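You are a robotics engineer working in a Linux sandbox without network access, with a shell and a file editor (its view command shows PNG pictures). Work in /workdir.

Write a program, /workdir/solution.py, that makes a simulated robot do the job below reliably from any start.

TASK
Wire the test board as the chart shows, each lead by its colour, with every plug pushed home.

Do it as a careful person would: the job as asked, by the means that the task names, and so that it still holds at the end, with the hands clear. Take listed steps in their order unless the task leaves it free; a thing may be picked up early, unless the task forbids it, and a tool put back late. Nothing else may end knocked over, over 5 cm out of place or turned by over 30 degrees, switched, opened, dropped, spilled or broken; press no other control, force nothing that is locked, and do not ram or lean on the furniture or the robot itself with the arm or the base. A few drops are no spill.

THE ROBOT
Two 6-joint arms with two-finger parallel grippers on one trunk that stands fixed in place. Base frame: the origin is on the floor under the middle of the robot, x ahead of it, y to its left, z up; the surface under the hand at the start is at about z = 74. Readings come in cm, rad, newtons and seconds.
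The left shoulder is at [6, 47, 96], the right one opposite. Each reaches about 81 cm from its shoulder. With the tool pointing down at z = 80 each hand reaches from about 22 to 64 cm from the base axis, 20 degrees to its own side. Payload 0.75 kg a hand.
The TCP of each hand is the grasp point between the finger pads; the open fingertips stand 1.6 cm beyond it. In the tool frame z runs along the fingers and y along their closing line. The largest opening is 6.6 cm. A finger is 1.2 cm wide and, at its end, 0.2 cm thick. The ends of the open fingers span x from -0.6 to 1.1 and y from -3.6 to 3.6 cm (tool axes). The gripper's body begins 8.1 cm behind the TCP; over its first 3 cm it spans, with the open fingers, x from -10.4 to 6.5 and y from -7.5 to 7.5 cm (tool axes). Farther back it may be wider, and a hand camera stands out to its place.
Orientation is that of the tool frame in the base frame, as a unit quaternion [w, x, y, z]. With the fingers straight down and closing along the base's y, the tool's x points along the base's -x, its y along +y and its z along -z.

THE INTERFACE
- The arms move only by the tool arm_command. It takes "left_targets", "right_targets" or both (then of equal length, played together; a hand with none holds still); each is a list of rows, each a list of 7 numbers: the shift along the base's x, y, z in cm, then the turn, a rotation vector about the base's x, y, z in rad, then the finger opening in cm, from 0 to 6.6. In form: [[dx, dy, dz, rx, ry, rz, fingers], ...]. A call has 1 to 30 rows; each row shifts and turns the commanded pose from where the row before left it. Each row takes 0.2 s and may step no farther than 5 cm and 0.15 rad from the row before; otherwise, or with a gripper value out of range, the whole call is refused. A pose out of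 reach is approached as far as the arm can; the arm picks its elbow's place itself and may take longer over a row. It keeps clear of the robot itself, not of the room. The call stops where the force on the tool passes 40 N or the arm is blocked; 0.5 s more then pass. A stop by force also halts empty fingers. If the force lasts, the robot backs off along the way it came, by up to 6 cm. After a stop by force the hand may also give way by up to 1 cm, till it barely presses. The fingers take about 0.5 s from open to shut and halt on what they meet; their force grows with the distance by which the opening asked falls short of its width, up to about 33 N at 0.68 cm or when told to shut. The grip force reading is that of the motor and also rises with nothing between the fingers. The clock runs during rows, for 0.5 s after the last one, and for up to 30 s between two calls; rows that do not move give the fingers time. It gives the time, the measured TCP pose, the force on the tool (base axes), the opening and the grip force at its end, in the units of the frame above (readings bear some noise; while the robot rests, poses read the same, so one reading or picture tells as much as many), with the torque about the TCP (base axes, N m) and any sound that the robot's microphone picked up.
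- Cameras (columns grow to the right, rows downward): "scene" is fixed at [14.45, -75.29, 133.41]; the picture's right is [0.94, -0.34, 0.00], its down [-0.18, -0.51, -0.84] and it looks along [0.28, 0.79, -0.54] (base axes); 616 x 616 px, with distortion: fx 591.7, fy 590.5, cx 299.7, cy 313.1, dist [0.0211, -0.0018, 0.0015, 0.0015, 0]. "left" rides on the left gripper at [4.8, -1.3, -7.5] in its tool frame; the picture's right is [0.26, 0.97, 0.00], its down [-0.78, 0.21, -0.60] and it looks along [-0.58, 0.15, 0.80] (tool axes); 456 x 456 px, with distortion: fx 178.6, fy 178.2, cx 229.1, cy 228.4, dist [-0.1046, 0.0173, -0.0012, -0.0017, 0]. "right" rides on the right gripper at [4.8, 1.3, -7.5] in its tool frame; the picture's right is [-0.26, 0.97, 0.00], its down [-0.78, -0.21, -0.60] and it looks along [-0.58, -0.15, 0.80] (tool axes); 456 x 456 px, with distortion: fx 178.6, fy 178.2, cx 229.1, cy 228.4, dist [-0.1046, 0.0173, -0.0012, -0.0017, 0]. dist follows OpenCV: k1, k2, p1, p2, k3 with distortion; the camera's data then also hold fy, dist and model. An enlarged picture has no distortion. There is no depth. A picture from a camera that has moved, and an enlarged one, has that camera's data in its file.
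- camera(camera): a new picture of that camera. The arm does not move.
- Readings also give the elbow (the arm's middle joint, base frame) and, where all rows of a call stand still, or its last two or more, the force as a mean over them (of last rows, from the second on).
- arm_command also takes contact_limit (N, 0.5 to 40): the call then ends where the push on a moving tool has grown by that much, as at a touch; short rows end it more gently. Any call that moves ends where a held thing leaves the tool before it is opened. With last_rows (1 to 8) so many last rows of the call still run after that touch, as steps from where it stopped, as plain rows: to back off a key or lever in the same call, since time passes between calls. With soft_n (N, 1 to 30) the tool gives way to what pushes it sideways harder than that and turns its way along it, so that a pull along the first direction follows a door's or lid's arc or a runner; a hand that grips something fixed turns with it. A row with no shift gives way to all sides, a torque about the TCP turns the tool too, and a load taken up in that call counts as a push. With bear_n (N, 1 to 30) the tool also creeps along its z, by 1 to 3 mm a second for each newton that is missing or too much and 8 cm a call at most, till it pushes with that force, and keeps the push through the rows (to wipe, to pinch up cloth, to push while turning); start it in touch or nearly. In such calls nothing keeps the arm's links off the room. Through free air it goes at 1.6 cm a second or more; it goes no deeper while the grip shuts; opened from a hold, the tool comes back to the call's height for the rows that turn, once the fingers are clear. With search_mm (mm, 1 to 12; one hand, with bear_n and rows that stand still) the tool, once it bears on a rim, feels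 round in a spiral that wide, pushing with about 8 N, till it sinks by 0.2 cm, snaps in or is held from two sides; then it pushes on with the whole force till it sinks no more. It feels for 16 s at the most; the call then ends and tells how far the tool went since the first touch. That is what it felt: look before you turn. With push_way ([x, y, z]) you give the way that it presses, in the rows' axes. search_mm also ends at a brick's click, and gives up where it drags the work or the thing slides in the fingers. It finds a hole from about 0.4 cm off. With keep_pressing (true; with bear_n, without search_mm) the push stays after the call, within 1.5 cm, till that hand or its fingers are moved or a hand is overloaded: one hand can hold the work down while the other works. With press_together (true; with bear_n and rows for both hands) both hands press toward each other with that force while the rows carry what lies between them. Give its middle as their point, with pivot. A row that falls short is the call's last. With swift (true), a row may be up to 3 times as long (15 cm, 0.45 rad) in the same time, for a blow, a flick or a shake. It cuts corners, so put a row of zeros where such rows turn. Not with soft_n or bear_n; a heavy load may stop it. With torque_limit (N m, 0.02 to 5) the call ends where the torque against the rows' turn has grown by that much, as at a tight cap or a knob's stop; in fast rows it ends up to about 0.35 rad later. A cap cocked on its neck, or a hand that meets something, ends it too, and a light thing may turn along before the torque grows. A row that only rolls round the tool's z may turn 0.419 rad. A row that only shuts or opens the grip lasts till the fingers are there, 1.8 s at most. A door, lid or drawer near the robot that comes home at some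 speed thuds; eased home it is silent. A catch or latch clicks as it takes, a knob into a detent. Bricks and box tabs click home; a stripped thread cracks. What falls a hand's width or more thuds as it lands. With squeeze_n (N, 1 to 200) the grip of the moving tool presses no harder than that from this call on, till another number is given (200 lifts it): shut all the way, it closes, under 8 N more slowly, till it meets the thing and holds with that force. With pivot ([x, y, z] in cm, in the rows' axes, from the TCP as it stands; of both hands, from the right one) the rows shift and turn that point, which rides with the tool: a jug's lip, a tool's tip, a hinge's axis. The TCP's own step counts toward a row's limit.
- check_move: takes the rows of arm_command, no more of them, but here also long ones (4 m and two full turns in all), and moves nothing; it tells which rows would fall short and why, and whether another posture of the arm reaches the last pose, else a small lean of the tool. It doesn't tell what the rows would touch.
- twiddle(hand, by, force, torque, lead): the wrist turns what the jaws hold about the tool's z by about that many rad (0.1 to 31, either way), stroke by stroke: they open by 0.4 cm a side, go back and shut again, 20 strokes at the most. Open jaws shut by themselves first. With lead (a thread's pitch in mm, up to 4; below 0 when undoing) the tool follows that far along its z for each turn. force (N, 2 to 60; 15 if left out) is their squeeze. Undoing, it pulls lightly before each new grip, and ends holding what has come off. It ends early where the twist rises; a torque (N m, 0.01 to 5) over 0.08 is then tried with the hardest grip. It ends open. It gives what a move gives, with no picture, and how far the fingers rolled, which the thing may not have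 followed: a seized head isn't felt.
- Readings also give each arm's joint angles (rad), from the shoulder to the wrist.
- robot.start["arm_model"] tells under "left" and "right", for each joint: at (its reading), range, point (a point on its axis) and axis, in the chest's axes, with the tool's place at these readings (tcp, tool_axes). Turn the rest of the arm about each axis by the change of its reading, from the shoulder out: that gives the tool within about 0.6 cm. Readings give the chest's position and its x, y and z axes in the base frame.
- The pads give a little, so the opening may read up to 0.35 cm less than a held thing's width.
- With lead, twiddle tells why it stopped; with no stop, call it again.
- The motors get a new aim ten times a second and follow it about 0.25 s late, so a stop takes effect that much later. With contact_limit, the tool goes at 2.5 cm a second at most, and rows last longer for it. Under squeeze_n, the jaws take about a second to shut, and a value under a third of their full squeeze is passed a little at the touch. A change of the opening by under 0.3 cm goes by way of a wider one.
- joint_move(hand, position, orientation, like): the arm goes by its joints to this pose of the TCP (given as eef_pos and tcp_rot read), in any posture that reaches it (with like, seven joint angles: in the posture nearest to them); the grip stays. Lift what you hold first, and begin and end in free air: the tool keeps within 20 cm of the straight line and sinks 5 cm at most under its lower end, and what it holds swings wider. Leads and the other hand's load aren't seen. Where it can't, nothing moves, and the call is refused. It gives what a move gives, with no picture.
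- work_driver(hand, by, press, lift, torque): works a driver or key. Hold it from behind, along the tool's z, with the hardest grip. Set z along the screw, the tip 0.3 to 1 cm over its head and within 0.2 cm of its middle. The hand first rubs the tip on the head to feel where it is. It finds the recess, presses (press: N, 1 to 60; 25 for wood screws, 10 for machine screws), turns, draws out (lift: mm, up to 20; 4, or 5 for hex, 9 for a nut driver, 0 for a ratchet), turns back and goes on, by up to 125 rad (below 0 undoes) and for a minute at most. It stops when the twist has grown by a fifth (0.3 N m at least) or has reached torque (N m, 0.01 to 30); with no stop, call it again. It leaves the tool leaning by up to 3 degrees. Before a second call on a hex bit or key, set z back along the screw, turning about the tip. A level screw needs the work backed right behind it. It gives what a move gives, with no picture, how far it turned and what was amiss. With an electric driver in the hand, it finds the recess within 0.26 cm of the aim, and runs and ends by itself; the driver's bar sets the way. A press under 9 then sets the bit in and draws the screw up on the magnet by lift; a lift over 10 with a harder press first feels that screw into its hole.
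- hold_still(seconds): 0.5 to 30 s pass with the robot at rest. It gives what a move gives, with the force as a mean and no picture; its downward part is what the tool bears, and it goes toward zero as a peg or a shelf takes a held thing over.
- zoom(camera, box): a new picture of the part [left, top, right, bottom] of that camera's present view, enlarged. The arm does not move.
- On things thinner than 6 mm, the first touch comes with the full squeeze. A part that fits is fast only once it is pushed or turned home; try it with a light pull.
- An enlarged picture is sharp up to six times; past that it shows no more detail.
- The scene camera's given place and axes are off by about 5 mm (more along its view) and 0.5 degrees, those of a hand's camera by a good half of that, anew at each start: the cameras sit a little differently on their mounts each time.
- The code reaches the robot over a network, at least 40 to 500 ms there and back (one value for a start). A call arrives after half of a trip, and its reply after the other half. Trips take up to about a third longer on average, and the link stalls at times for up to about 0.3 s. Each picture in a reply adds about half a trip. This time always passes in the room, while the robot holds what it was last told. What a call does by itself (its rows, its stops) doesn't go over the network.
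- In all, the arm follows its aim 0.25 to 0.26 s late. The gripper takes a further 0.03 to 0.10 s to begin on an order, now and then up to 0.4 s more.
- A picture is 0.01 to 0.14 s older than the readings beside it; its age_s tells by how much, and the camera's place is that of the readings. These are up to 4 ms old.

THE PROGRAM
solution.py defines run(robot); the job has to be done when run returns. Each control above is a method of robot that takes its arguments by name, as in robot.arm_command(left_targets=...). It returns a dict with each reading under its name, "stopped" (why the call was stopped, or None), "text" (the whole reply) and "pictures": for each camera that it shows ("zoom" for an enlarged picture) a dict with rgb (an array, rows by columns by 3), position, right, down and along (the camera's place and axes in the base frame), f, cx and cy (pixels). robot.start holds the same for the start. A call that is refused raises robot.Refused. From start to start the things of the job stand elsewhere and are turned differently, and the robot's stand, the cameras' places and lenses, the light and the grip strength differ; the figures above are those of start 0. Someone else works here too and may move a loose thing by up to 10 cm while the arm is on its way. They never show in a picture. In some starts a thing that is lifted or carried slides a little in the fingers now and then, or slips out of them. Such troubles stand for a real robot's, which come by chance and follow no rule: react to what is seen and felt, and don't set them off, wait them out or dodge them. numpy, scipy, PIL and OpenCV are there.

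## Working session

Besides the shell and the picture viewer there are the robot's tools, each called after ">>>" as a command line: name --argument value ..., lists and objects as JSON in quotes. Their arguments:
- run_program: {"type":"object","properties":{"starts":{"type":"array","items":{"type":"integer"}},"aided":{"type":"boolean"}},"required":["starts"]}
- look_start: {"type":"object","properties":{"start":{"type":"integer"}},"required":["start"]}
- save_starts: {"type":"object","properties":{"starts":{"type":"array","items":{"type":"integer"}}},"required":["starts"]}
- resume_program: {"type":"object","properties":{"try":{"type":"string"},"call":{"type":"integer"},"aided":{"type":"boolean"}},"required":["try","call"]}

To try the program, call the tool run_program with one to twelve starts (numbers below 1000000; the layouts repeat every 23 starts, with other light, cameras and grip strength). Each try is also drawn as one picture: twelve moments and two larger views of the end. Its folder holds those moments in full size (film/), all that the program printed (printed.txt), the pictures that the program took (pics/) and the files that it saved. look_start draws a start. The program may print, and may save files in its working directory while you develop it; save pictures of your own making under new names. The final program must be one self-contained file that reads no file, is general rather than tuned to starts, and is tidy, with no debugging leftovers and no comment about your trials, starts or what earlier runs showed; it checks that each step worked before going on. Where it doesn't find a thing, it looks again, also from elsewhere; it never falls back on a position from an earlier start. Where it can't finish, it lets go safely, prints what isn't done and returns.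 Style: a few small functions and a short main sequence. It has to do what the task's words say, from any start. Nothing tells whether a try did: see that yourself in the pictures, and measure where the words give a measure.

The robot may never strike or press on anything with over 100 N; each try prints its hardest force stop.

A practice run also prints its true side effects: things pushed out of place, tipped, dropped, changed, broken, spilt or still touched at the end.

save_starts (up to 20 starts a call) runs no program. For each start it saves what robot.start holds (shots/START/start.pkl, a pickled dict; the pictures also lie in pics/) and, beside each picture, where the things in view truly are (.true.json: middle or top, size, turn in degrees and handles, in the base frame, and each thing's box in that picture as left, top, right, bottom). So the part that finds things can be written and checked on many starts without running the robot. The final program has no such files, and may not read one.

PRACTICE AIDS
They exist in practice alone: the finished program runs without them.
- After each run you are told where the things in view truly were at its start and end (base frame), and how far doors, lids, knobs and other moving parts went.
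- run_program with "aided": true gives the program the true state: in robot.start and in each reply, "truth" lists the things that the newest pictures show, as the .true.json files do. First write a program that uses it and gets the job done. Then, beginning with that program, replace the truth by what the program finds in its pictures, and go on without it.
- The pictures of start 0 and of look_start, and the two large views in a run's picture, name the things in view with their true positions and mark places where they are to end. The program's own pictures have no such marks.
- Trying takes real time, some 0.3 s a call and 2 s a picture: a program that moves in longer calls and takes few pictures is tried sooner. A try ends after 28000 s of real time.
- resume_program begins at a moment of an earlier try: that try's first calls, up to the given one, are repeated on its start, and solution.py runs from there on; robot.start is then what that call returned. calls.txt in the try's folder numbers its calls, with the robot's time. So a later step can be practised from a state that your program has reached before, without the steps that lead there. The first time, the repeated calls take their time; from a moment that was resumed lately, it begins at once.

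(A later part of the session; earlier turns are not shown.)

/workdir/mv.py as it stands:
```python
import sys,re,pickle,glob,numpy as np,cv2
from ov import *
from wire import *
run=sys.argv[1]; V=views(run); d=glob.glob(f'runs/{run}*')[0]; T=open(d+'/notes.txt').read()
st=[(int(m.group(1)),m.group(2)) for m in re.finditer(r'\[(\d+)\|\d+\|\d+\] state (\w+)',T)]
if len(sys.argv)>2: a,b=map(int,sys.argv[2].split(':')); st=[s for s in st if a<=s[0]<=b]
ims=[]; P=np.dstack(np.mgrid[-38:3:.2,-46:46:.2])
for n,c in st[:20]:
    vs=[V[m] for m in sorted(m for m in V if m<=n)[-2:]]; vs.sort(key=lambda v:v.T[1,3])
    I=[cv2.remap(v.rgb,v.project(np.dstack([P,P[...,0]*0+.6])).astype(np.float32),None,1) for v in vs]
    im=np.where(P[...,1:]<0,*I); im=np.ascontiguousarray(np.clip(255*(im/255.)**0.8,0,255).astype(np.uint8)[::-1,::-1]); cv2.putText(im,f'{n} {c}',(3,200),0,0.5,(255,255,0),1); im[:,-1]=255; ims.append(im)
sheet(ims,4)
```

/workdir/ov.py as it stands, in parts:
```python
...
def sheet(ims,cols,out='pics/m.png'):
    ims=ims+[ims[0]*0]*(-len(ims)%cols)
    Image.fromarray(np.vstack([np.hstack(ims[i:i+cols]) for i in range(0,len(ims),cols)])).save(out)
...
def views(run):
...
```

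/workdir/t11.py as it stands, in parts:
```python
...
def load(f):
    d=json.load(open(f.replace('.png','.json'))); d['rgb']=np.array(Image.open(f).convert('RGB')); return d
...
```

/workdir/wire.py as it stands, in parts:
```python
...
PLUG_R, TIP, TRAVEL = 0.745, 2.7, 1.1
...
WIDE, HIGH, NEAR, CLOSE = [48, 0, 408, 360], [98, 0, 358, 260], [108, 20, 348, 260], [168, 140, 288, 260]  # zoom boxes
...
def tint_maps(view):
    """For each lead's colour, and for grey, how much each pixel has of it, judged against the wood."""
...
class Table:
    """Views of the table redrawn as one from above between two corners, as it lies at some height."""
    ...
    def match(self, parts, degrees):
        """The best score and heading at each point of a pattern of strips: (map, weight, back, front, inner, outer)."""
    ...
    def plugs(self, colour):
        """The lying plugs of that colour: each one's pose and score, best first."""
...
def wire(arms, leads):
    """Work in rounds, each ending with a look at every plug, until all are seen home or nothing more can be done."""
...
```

```bash
cd /workdir && python rp.py 028_start43 | cut -c1-260; python rp.py 028_start29 | cut -c1-250 | tail -14; python mv.py 028_start43; cp pics/m.png pics/a.png; cat > t23.py <<'EOF'
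from ov import *
from wire import *
import wire
wire.trace=lambda *a:print(*a)
V=views('028_start39'); ims=[]
for n in [n for n in V if 600<=n<=630]:
    v=V[n]
    if v.box!=NEAR: continue
    m=tint_maps(v); ims+= [v.rgb[::-1,::-1], (np.dstack([m['white'],m['grey'],m['wood']*.3])*255).astype(np.uint8)[::-1,::-1]]
    level = np.log(cv2.GaussianBlur(v.rgb.astype(np.float32), (0, 0), 0.6) + 8); chroma = level[..., [0, 2]] - level[..., [1]]
    wood = np.all(np.abs(chroma - [0.18, -0.38]) < 0.22, axis=2) & (level[..., 1] > 3.9); print(n,wood.mean(),np.median(chroma[wood],axis=0),np.median(level[...,1][wood]))
    t=Table([v],(-20,-40),(-8,-28),PLUG_R); t.plugs('white')
sheet(ims[:4],4,'pics/b.png')
EOF
python t23.py
```

```text
028_start43 calls 590 t 1085 wall 1859 
  39 orange 0 True ['purple'] [[-8,3,0,1.72],[-8,12,-5,1.69]] unhandy[((0.0),True,True),((0.0),True,False)] c c c c c c LAYOUT right orange [-27.8 6. -1.0] 0 0 -11.0 -11.0 t7 e5 p0.28 DROP@56 cable [-28.1 5. 7.1] TROUBLE@60 the cable slipped out of the fingers
  69 purple 0 True ['orange'] [[-10,17,30,1.74],[-11,24,20,1.73]] c c c LAYOUT left purple [-28.7 11.7 -0.6] 0 0 29.0 19.0 t6 e4 p0.29 
  93 orange 0 True ['green'] [[-19,6,120,1.76],[-8,2,25,1.73]] LAYOUT right orange [-19.3 -11.7 -0.5] 0 0 -11.0 -11.0 t11 e7 p0.26 
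  115 green 0 True ['orange'] [[-9,-8,-20,1.75],[-11,-12,-15,1.72]] unhandy[((0.0),True,False),((0.0),True,False)] c c c LAYOUT right orange [-27.7 -12.8 -1.3] 0 0 -9.0 -11.0 t9 e2 p0.3 
  140 green 0 True ['orange'] [[-9,-8,-25,1.75],[-11,-12,-10,1.69]] unhandy[((1.1875),False,False),((0.0),True,False)] c LAYOUT left green [-28.6 -2.2 0.6] 0 0 11.0 9.0 t5 e5 p0.3 
  163 orange 2 True [] [[-12,2,25,1.75],[-8,-15,-10,1.64]] c c c c c c c c c LAYOUT right orange [-29. -9.6 -1.1] 8 7 -9.0 -9.0 t9 e6 p0.26 
  193 orange 3 False [] [[-7,-9,-15,1.69],[-9,-15,5,1.67]] w8.4 VALVE L.84 L.93 g1.36 h.74/29 r0 h.64/29 h.68/29 h.66/29 OK(1.1 15.1) 
  233 orange 0 False [] [[-7,-9,0,1.69]] 4 L.92 L.96 g1.34 h.73/29 r0 h.66/29 h.7/29 h.65/28 OK(0.94 9.6) 
  270 green 1 False [] [[-5,9,10,1.73],[-10,11,-20,1.73]] w6.3 GUARD L.96 L.95 g1.35 h.82/29 r0 h.8/29 h.76/30 h.82/29 OK(0.91 9.6) 
  308 green 0 False [] [[-6,9,5,1.72]] 1 L.96 L.97 g1.33 h.83/30 r0 h.84/30 h.83/30 h.81/29 OK(1.0 10.6) 
  346 purple 1 False [] [[-7,29,15,1.73],[-7,20,15,1.64]] unhandy[((0.0),True,True),((0.9375),False,True)] LAYOUT left purple [-27.5 21.8 1.4] 0 0 29.0 19.0 t8 e5 p0.32 
  368 purple 2 False [] [[-7,27,35,1.75],[-10,30,15,1.73]] w7.0 EYE L.97 L.96 g1.31 h.88/29 r0 h.82/29 h.83/30 DROP@387 plug [-4.6 30.1 4.7] TROUBLE@388 the plug slipped out of the fingers 
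  396 purple 2 False [] [[-7,27,30,1.76],[-4,29,5,1.73]] w5.7 EYE L.95 L.95 g1.39 h.86/28 r0 h.88/28 h.84/28 h.84/28 OK(0.92 9.2) 
  435 purple 0 False [] [[-6,26,20,1.72]] 2 L.97 L.97 g1.34 h.84/29 r-17 h.79/29 h.8/30 h.73/29 OK(0.91 11.4) 
  472 white 0 False [] [[-15,-26,-30,1.71],[-11,-19,-25,1.51]] w8.1 LAMP L.88 L.89 g1.32 h.62/29 r-10 h.77/29 h.7/29 h.66/29 OK(0.94 14.5) 
  511 white 0 False [] [] TROUBLE@511 no loose white plug is in sight 
  516 white 0 False [] [] TROUBLE@516 no loose white plug is in sight 
  521 white 0 False [] [[-11,-19,15,1.35]] unhandy[((0.75),False,True)] 3 L.76 L.64 g1.38 h.52/23 r0 h.47/24 h.59/23 h.6/23 MISS@545(0.94 14.5) h.44/21 h.58/18 h.59/17 OK(0.92 15.8) 
  S.55/-0.47 S.7/-0.26 S.85/-0.13 S.78/-0.08 S.88/-0.03 S.67/-0.02 S.88/0.02 S.7/-0.
  460 purple 0 False [] [[-7,24,20,1.74]] 2 L.97 L.93 g1.31 h.82/29 r-10 h.64/29 h.65/29 h.64/29 o.44 OK(0.7 -0.4) 
  496 white 1 False [] [[-14,-30,-60,1.71],[-6,-23,20,1.67]] w4.4 LAMP L.92 L.95 g1.41 h.78/22 r-10 h.8/22 DROP@512 plug [-5.1 -29.8 4.8] TROUBLE@513 the plug slipped out of the fingers 
  521 white 1 False [] [[-10,-31,-50,1.62],[-6,-30,0,1.39]] w4.2 LAMP L.85 L.89 g1.42 h.7/24 r-10 h.74/24 h.76/25 h.75/24 OK(0.84 7.9) 
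  559 white 0 False [] [[-9,-31,-60,1.62]] 3 TROUBLE@562 the white plug has moved 
  570 white 0 False [] [[-9,-32,-60,1.39]] 3 L.66 L.38 g0.56 TROUBLE@580 the fingers did not close on the white plug alone 
  588 white 0 False [] [[-6,-32,-40,1.54]] unhandy[((0.5),False,True)] 3 L.8 L.24 g0.0 TROUBLE@598 the fingers did not close on the white plug alone 
  606 white 0 False [] [[-3,-34,-30,1.48]] unhandy[((0.0),True,False)] DRAWOUT right white [-10.2 -30.8 -0.3] 0 -23 t13 e12 p0.29 
  630 white 0 False [] [[-10,-21,10,1.69]] 3 L.84 L.85 g1.41 h.72/28 r0 h.63/28 h.68/28 h.69/28 OK(0.92 14.0) 
  S.9/-0.14 S.72/-0.88 S.78/-0.97 S.8/-0.09 S.84/-0.08 S.84/-0.09 S.64/-0.01 S.76/-0.05 S.8/-0.02 
  695 orange 0 False [] [] TROUBLE@695 no loose orange plug is in sight 
  700 orange 0 False [] [] TROUBLE@700 no loose orange plug is in sight 
  705 orange 0 False [] [] DRAWOUT right orange [-15. -8.1 0.1] 0 -3 t8 e4 p0.12 TROUBLE@718 the right arm stopped: stopped in row 5 (right hand): the force on the tool passed its limit at 
  727 orange 0 False ['white'] [[-7,-8,-5,1.64]] 4 L.78 L.8 g1.39 h.64/29 r0 h.66/29 h.68/29 h.73/28 OK(1.0 10.4) 
  S.78/-0.2 S.73/-0.12 S.79/-0.12 S.84/-0.09 S.82/-0.07 S.63/-0. S.86/-0.06 S.82/-0.11
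606 0.7370488996614343 [ 0.13733387 -0.2681656 ] 4.8001013
617 0.7360582102185288 [ 0.13737631 -0.26844788] 4.7741985
628 0.7259589489073561 [ 0.13776302 -0.2694273 ] 4.701483
```

View /workdir/pics/a.png

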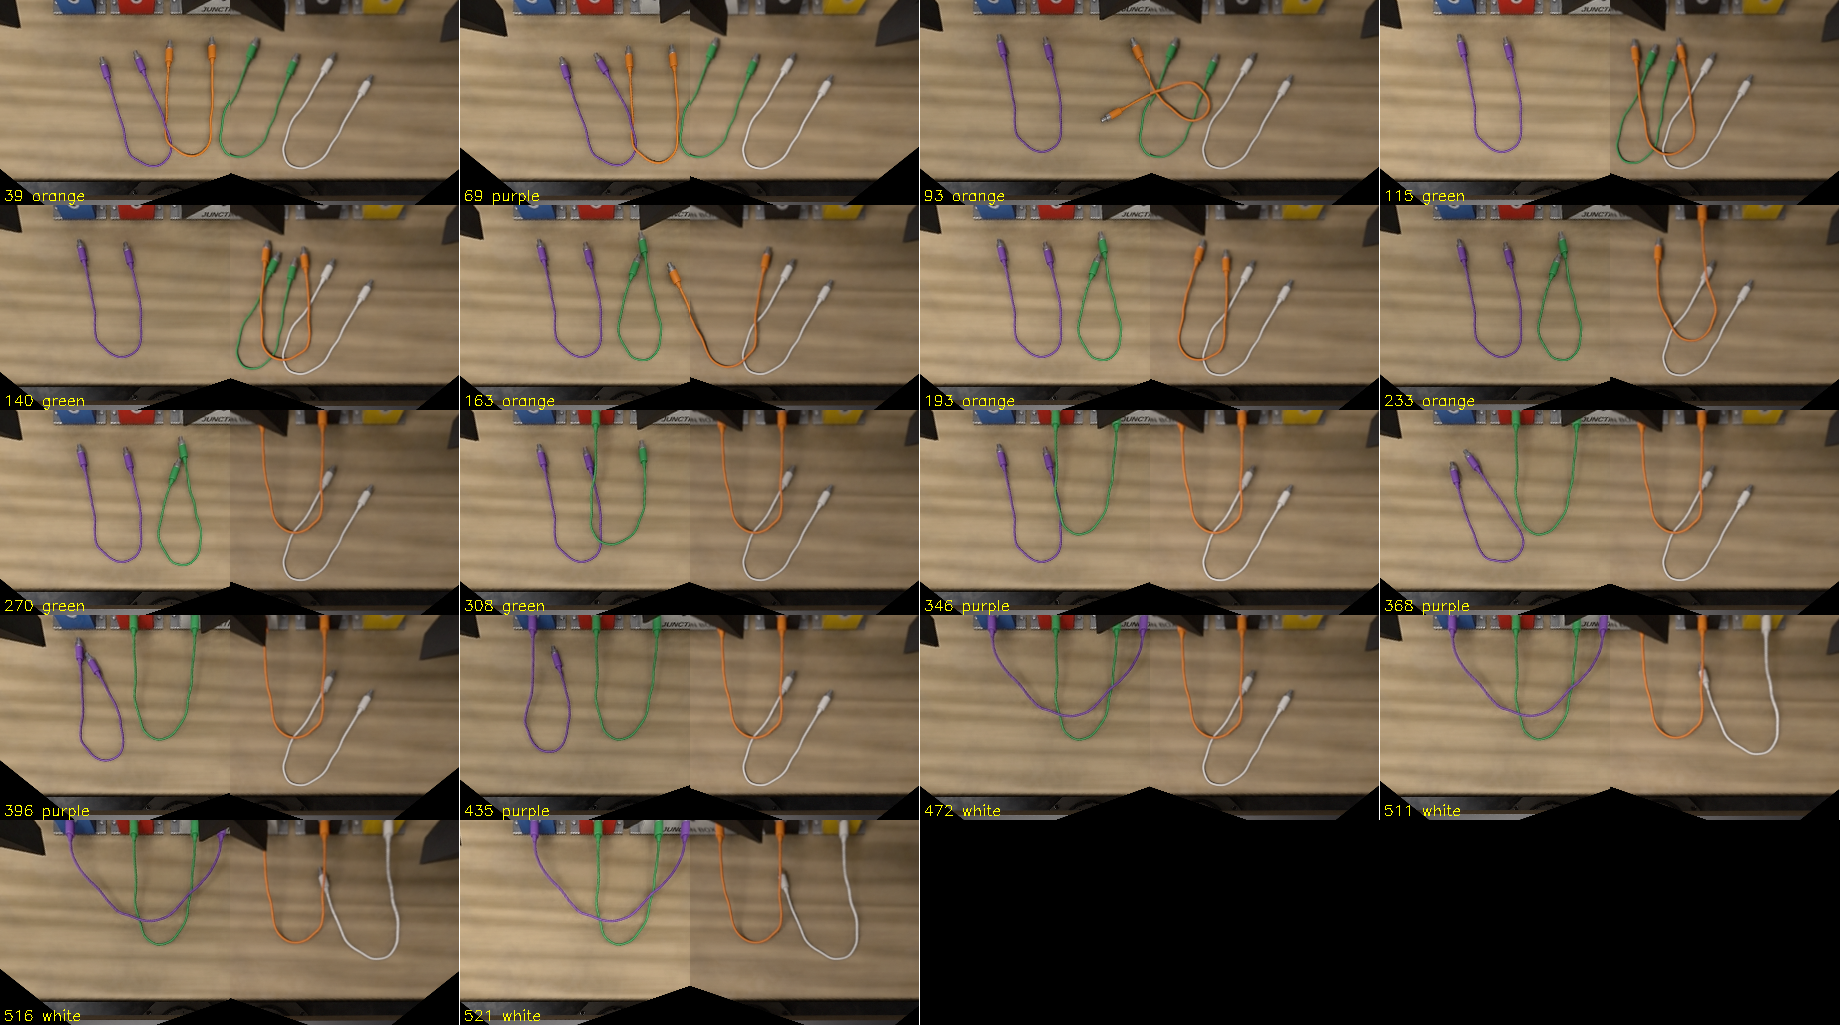

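View /workdir/pics/b.png

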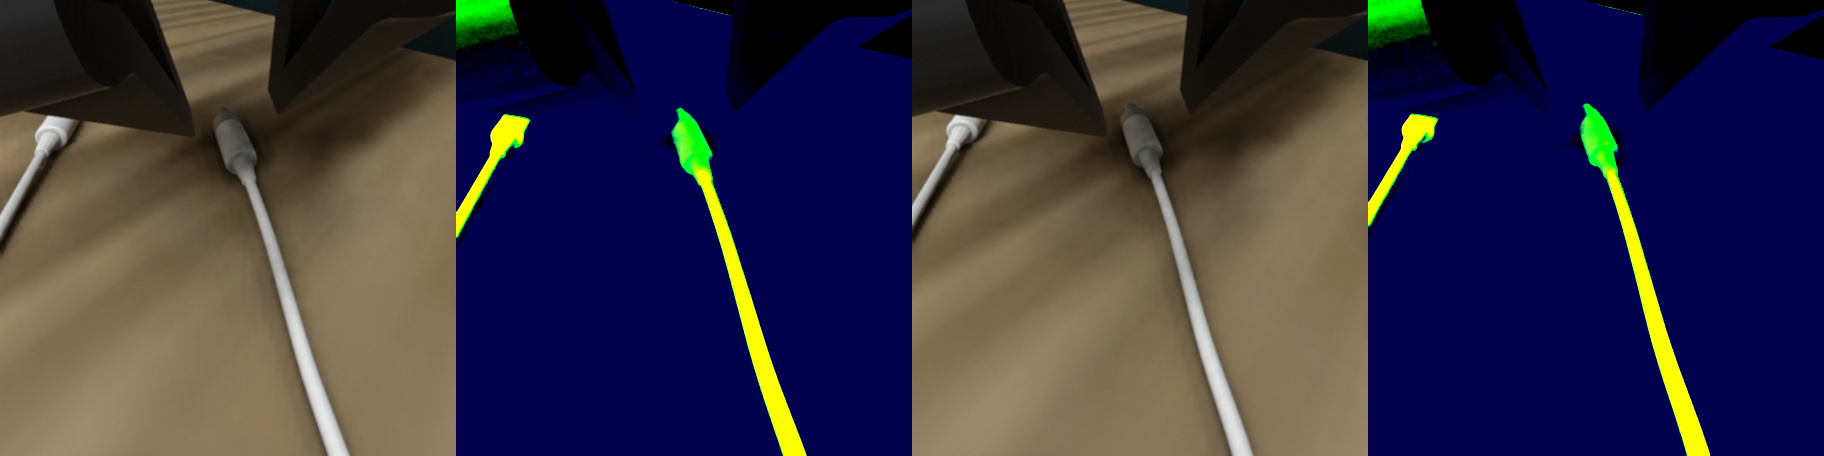

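```bash
cd /workdir && python - <<'EOF'
import glob,re,numpy as np,pickle
real=[];H={}
for d in sorted(glob.glob('runs/02[1358]_*')):
    L=open(d+'/notes.txt').read().split('\n'); last=-99; name=None
    for i,l in enumerate(L):
        m=re.match(r'\[(\d+)\|\d+\|\d+\] +(\S+) ?(.*)',l)
        if not m: continue
        n,k,r=int(m[1]),m[2],m[3]
        if k=='DROP': last=n
        if k=='TROUBLE' and ('slipped' in r or 'left the tool' in r) and n-last>6: real.append((d[5:],n,r[:60],L[i-1][:110]))
        if k=='insert': name=r.split()[0]
        if k=='hole': h=np.array(r.split('[')[1].rstrip(']').split(),float)
        if k=='pushed' and 'snap' in r: H.setdefault(name,[]).append(np.r_[h,h[0]+1.13*h[2]])
for r in real: print(r)
for n,v in H.items(): print(n,len(v),np.mean(v,0).round(2),np.std(v,0).round(2),np.abs(v).max(0).round(2))
log=pickle.load(open('runs/028_start34/log.pkl','rb'))
for n,name,kw,r in log[84:96]:
    if name=='arm_command': print(n,len(kw.get('right_targets',[])),r['right_eef_pos'],r['right_wrist_force'],r['right_finger_gap'],r['stopped'] and r['stopped'][:40])
EOF
```

```text
('023_start5', 75, 'the right arm stopped: stopped in row 1 (right hand): the he', '[75|159|290]   call 75 right {} F [-5.0, -4.3, -3.7] gap 0.02 stopped in row 1 (right hand): the held thing le')
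('025_start20', 598, 'the plug slipped out of the fingers', '[597|1254|2028] gripped 1.39 [ 0.17 -0.14  0.23  0.07 -0.43 -0.16]')
('025_start20', 978, 'the right arm stopped: stopped in row 7 (right hand): the he', '[978|2028|3131]   call 978 right {} F [-3.8, -5.0, -1.2] gap 0.0 stopped in row 7 (right hand): the held thing')
('028_start40', 674, 'the left arm stopped: stopped in row 5 (left hand): the held', '[674|1257|2019]   call 674 left {} F [2.4, -4.1, 2.5] gap 0.02 stopped in row 5 (left hand): the held thing le')
VALVE 27 [-0.09  0.05  0.18  0.11] [0.05 0.04 0.06 0.09] [0.24 0.18 0.27 0.26]
4 27 [-0.05  0.04  0.11  0.08] [0.08 0.05 0.06 0.07] [0.23 0.18 0.22 0.26]
GUARD 29 [-0.12  0.03  0.14  0.03] [0.06 0.04 0.05 0.11] [0.25 0.13 0.23 0.27]
1 30 [-0.12  0.03  0.09 -0.03] [0.1  0.04 0.04 0.1 ] [0.27 0.11 0.18 0.29]
EYE 29 [-0.07  0.03  0.15  0.1 ] [0.09 0.05 0.08 0.16] [0.24 0.17 0.36 0.53]
2 28 [-0.13  0.05  0.07 -0.05] [0.11 0.03 0.04 0.11] [0.34 0.12 0.15 0.28]
LAMP 29 [-0.05  0.08  0.19  0.17] [0.07 0.07 0.08 0.14] [0.24 0.34 0.31 0.36]
3 29 [-0.08  0.05  0.1   0.03] [0.07 0.04 0.06 0.09] [0.23 0.15 0.25 0.2 ]
86 30 [22.79, -20.07, 85.58] [1.8, 0.9, 4.0] 2.41 None
87 2 [22.54, -20.05, 81.44] [2.6, 2.2, 4.1] 2.41 None
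89 9 [22.14, -20.19, 77.91] [1.9, 3.0, 3.9] 2.41 None
90 3 [22.19, -20.3, 76.84] [1.0, 2.4, 3.4] 2.41 None
91 3 [22.18, -20.27, 75.91] [1.8, 2.2, 3.9] 2.41 None
92 2 [22.21, -20.24, 75.59] [0.2, -0.5, 14.3] 2.46 None
93 1 [22.21, -20.25, 75.58] [0.0, -0.4, 13.1] 2.46 None
94 8 [22.1, -20.51, 75.58] [-1.1, -1.7, 3.4] 0.98 stopped in row 5 (right hand): the force
95 8 [22.17, -20.49, 75.58] [0.8, 0.3, 0.3] 2.75 None
96 4 [22.64, -21.44, 78.16] [-1.6, 0.1, -5.1] 2.77 None
```

```bash
cd /workdir && grep -E "^\[(6[0-9]|7[0-6])\|" runs/023_start5/notes.txt | cut -c1-150 | tail -8; python - <<'EOF'
import pickle
log=pickle.load(open('/workdir/runs/023_start5/log.pkl','rb'))
for n,name,kw,r in log[69:76]: print(n,name,len(kw.get('right_targets',[])),r.get('t'),r.get('right_eef_pos'),r.get('right_finger_gap'))
EOF
cat > t24.py <<'EOF'
from ov import *
from wire import *
import wire,re,sys
from multiprocessing import Pool
old=wire.tint_maps
def make(sig,lim,lo,hi):
  def new(view):
    maps=old(view)
    level = np.log(cv2.GaussianBlur(view.rgb.astype(np.float32), (0, 0), 0.6) + 8)
    chroma = level[..., [0, 2]] - level[..., [1]]
    wood = np.all(np.abs(chroma - [0.18, -0.38]) < 0.22, axis=2) & (level[..., 1] > 3.9)
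    light = level[..., 1] - np.median(level[..., 1][wood])
    ramp = lambda v, lo, hi: np.clip((v - lo) / (hi - lo), 0, 1).astype(np.float32)
    shade=cv2.GaussianBlur(light*maps['wood'],(0,0),sig)/(cv2.GaussianBlur(maps['wood'],(0,0),sig)+0.02)
    maps['white']=maps['grey']*ramp(light-np.clip(shade,lim,0),lo,hi)
    return maps
  return new
VAR=[old,make(15,-1,-0.35,0.05),make(15,-1,-0.25,0.15),make(30,-1,-0.3,0.1)]
def job(d):
    cv2.setNumThreads(1)
    run=d.split('/')[1]; V=views(run+'/'[:0]) if 0 else views(run); T=open(d+'/notes.txt').read(); out=[]
    for m in re.finditer(r'\[(\d+)\|\d+\|\d+\] chosen \[(.*?)\] (LAMP|3)\n',T):
        n=int(m[1]); p=np.array(m[2].split(),float); k=min(k for k in V if k>n)
        if V[k].box!=NEAR or (out and n-out[-1][1]<13 and len(out)>2): continue
        row=[]
        for f in VAR:
            wire.tint_maps=f; sc=[(s,np.linalg.norm(q[:2,3]-p)) for q,s in Table([V[k]],p-6,p+6,PLUG_R).plugs('white') if np.linalg.norm(q[:2,3]-p)<2.5]
            row.append(sc[0][0] if sc else 0)
        out.append((run,n,np.round(row,2)))
    return out
if __name__=='__main__':
    ds=sorted(glob.glob('runs/028*')+[d for d in glob.glob('runs/02[135]*') if not any(e!=d and e.startswith(d) for e in glob.glob('runs/*'))])
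    R=[r for o in Pool(4).map(job,ds) for r in o]
    A=np.array([r[2] for r in R]); print(len(A),'missed',(A==0).sum(0),'p5',np.percentile(A,5,axis=0),'p20',np.percentile(A,20,axis=0),'median',np.median(A,0))
    for r in R:
        if r[2].min()<1.45: print(r)
EOF
nproc; time python t24.py
```

```text
[67|143|253] creep right [-0.11 -0.09 -0.11 -0.29  0.01 -0.07] [62, 31, 108, 0, 43, -52]
[68|144|255] creep right [-0.15 -0.11  0.42 -0.38  0.07 -0.01] [62, 31, 108, 0, 43, -52]
[68|144|255] touched 5.8 0.4736108916689823
[69|145|256] eased 5.2 0.4739557028055581
[70|148|263] pinched right [-28.5   -8.62  -1.05] 0 0.24 [-2.4 -2.2  6.4]
[74|158|288] hanging 0.21 T [(-6.4, -3.7, 0.7, 13, 90), (-1.7, -11.8, 0.9, 10, 94)]
[75|159|290]   call 75 right {} F [-5.0, -4.3, -3.7] gap 0.02 stopped in row 1 (right hand): the held thing left the tool; the commanded pose is now t
[75|159|290] TROUBLE the right arm stopped: stopped in row 1 (right hand): the held thing left the tool; the commanded pose is now the measured one
70 arm_command 8 147.6 [24.79, -11.83, 76.25] 0.24
71 arm_command 4 149.2 [24.39, -12.71, 83.25] 0.24
72 arm_command 9 152.0 [31.08, -12.2, 105.2] 0.23
73 arm_command 7 154.9 [46.93, -14.48, 103.47] 0.21
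74 hold_still 0 157.7 [47.19, -14.47, 103.55] 0.02
75 arm_command 18 158.7 [47.1, -14.53, 103.18] 0.02
76 arm_command 12 161.9 [31.86, -14.43, 80.75] 0.02
2
85 missed [19  0  0  0] p5 [0.    1.492 1.5   1.482] p20 [0.   1.53 1.53 1.52] median [1.5  1.55 1.6  1.55]
('023_start11', 450, array([1.39, 1.51, 1.51, 1.5 ]))
('023_start21', 566, array([0.  , 1.52, 1.52, 1.52]))
('023_start21', 577, array([1.33, 1.51, 1.51, 1.51]))
('023_start5', 433, array([1.39, 1.51, 1.51, 1.5 ]))
('025_start20', 761, array([1.41, 1.53, 1.53, 1.53]))
('025_start22', 551, array([1.38, 1.5 , 1.51, 1.51]))
('025_start3', 510, array([1.44, 1.5 , 1.5 , 1.49]))
('028_start24', 535, array([1.41, 1.53, 1.52, 1.52]))
('028_start29', 521, array([1.35, 1.5 , 1.5 , 1.5 ]))
('028_start29', 559, array([1.32, 1.44, 1.44, 1.46]))
('028_start29', 588, array([1.54, 1.41, 1.45, 1.47]))
('028_start37', 554, array([1.33, 1.54, 1.56, 1.55]))
('028_start39', 604, array([0.  , 1.58, 1.62, 1.59]))
('028_start39', 614, array([0.  , 1.59, 1.63, 1.59]))
('028_start39', 625, array([0.  , 1.59, 1.63, 1.59]))
('028_start39', 647, array([0.  , 1.58, 1.62, 1.58]))
('028_start39', 669, array([0.  , 1.59, 1.64, 1.6 ]))
('028_start39', 691, array([0.  , 1.57, 1.61, 1.57]))
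('028_start39', 732, array([0.  , 1.6 , 1.64, 1.6 ]))
('028_start39', 753, array([0.  , 1.59, 1.62, 1.59]))
('028_start39', 775, array([0.  , 1.6 , 1.64, 1.59]))
('028_start39', 797, array([0.  , 1.61, 1.65, 1.61]))
('028_start39', 819, array([0.  , 1.59, 1.63, 1.59]))
('028_start39', 841, array([0.  , 1.58, 1.62, 1.58]))
('028_start39', 882, array([0.  , 1.58, 1.62, 1.59]))
('028_start39', 903, array([0.  , 1.59, 1.63, 1.6 ]))
('028_start39', 925, array([0.  , 1.58, 1.62, 1.58]))
('028_start39', 947, array([0.  , 1.59, 1.63, 1.58]))
('028_start39', 969, array([0.  , 1.58, 1.62, 1.58]))
('028_start39', 991, array([0.  , 1.6 , 1.64, 1.59]))
('028_start43', 521, array([1.41, 1.49, 1.49, 1.48]))
real	1m23.785s
user	2m28.764s
sys	0m6.300s
```

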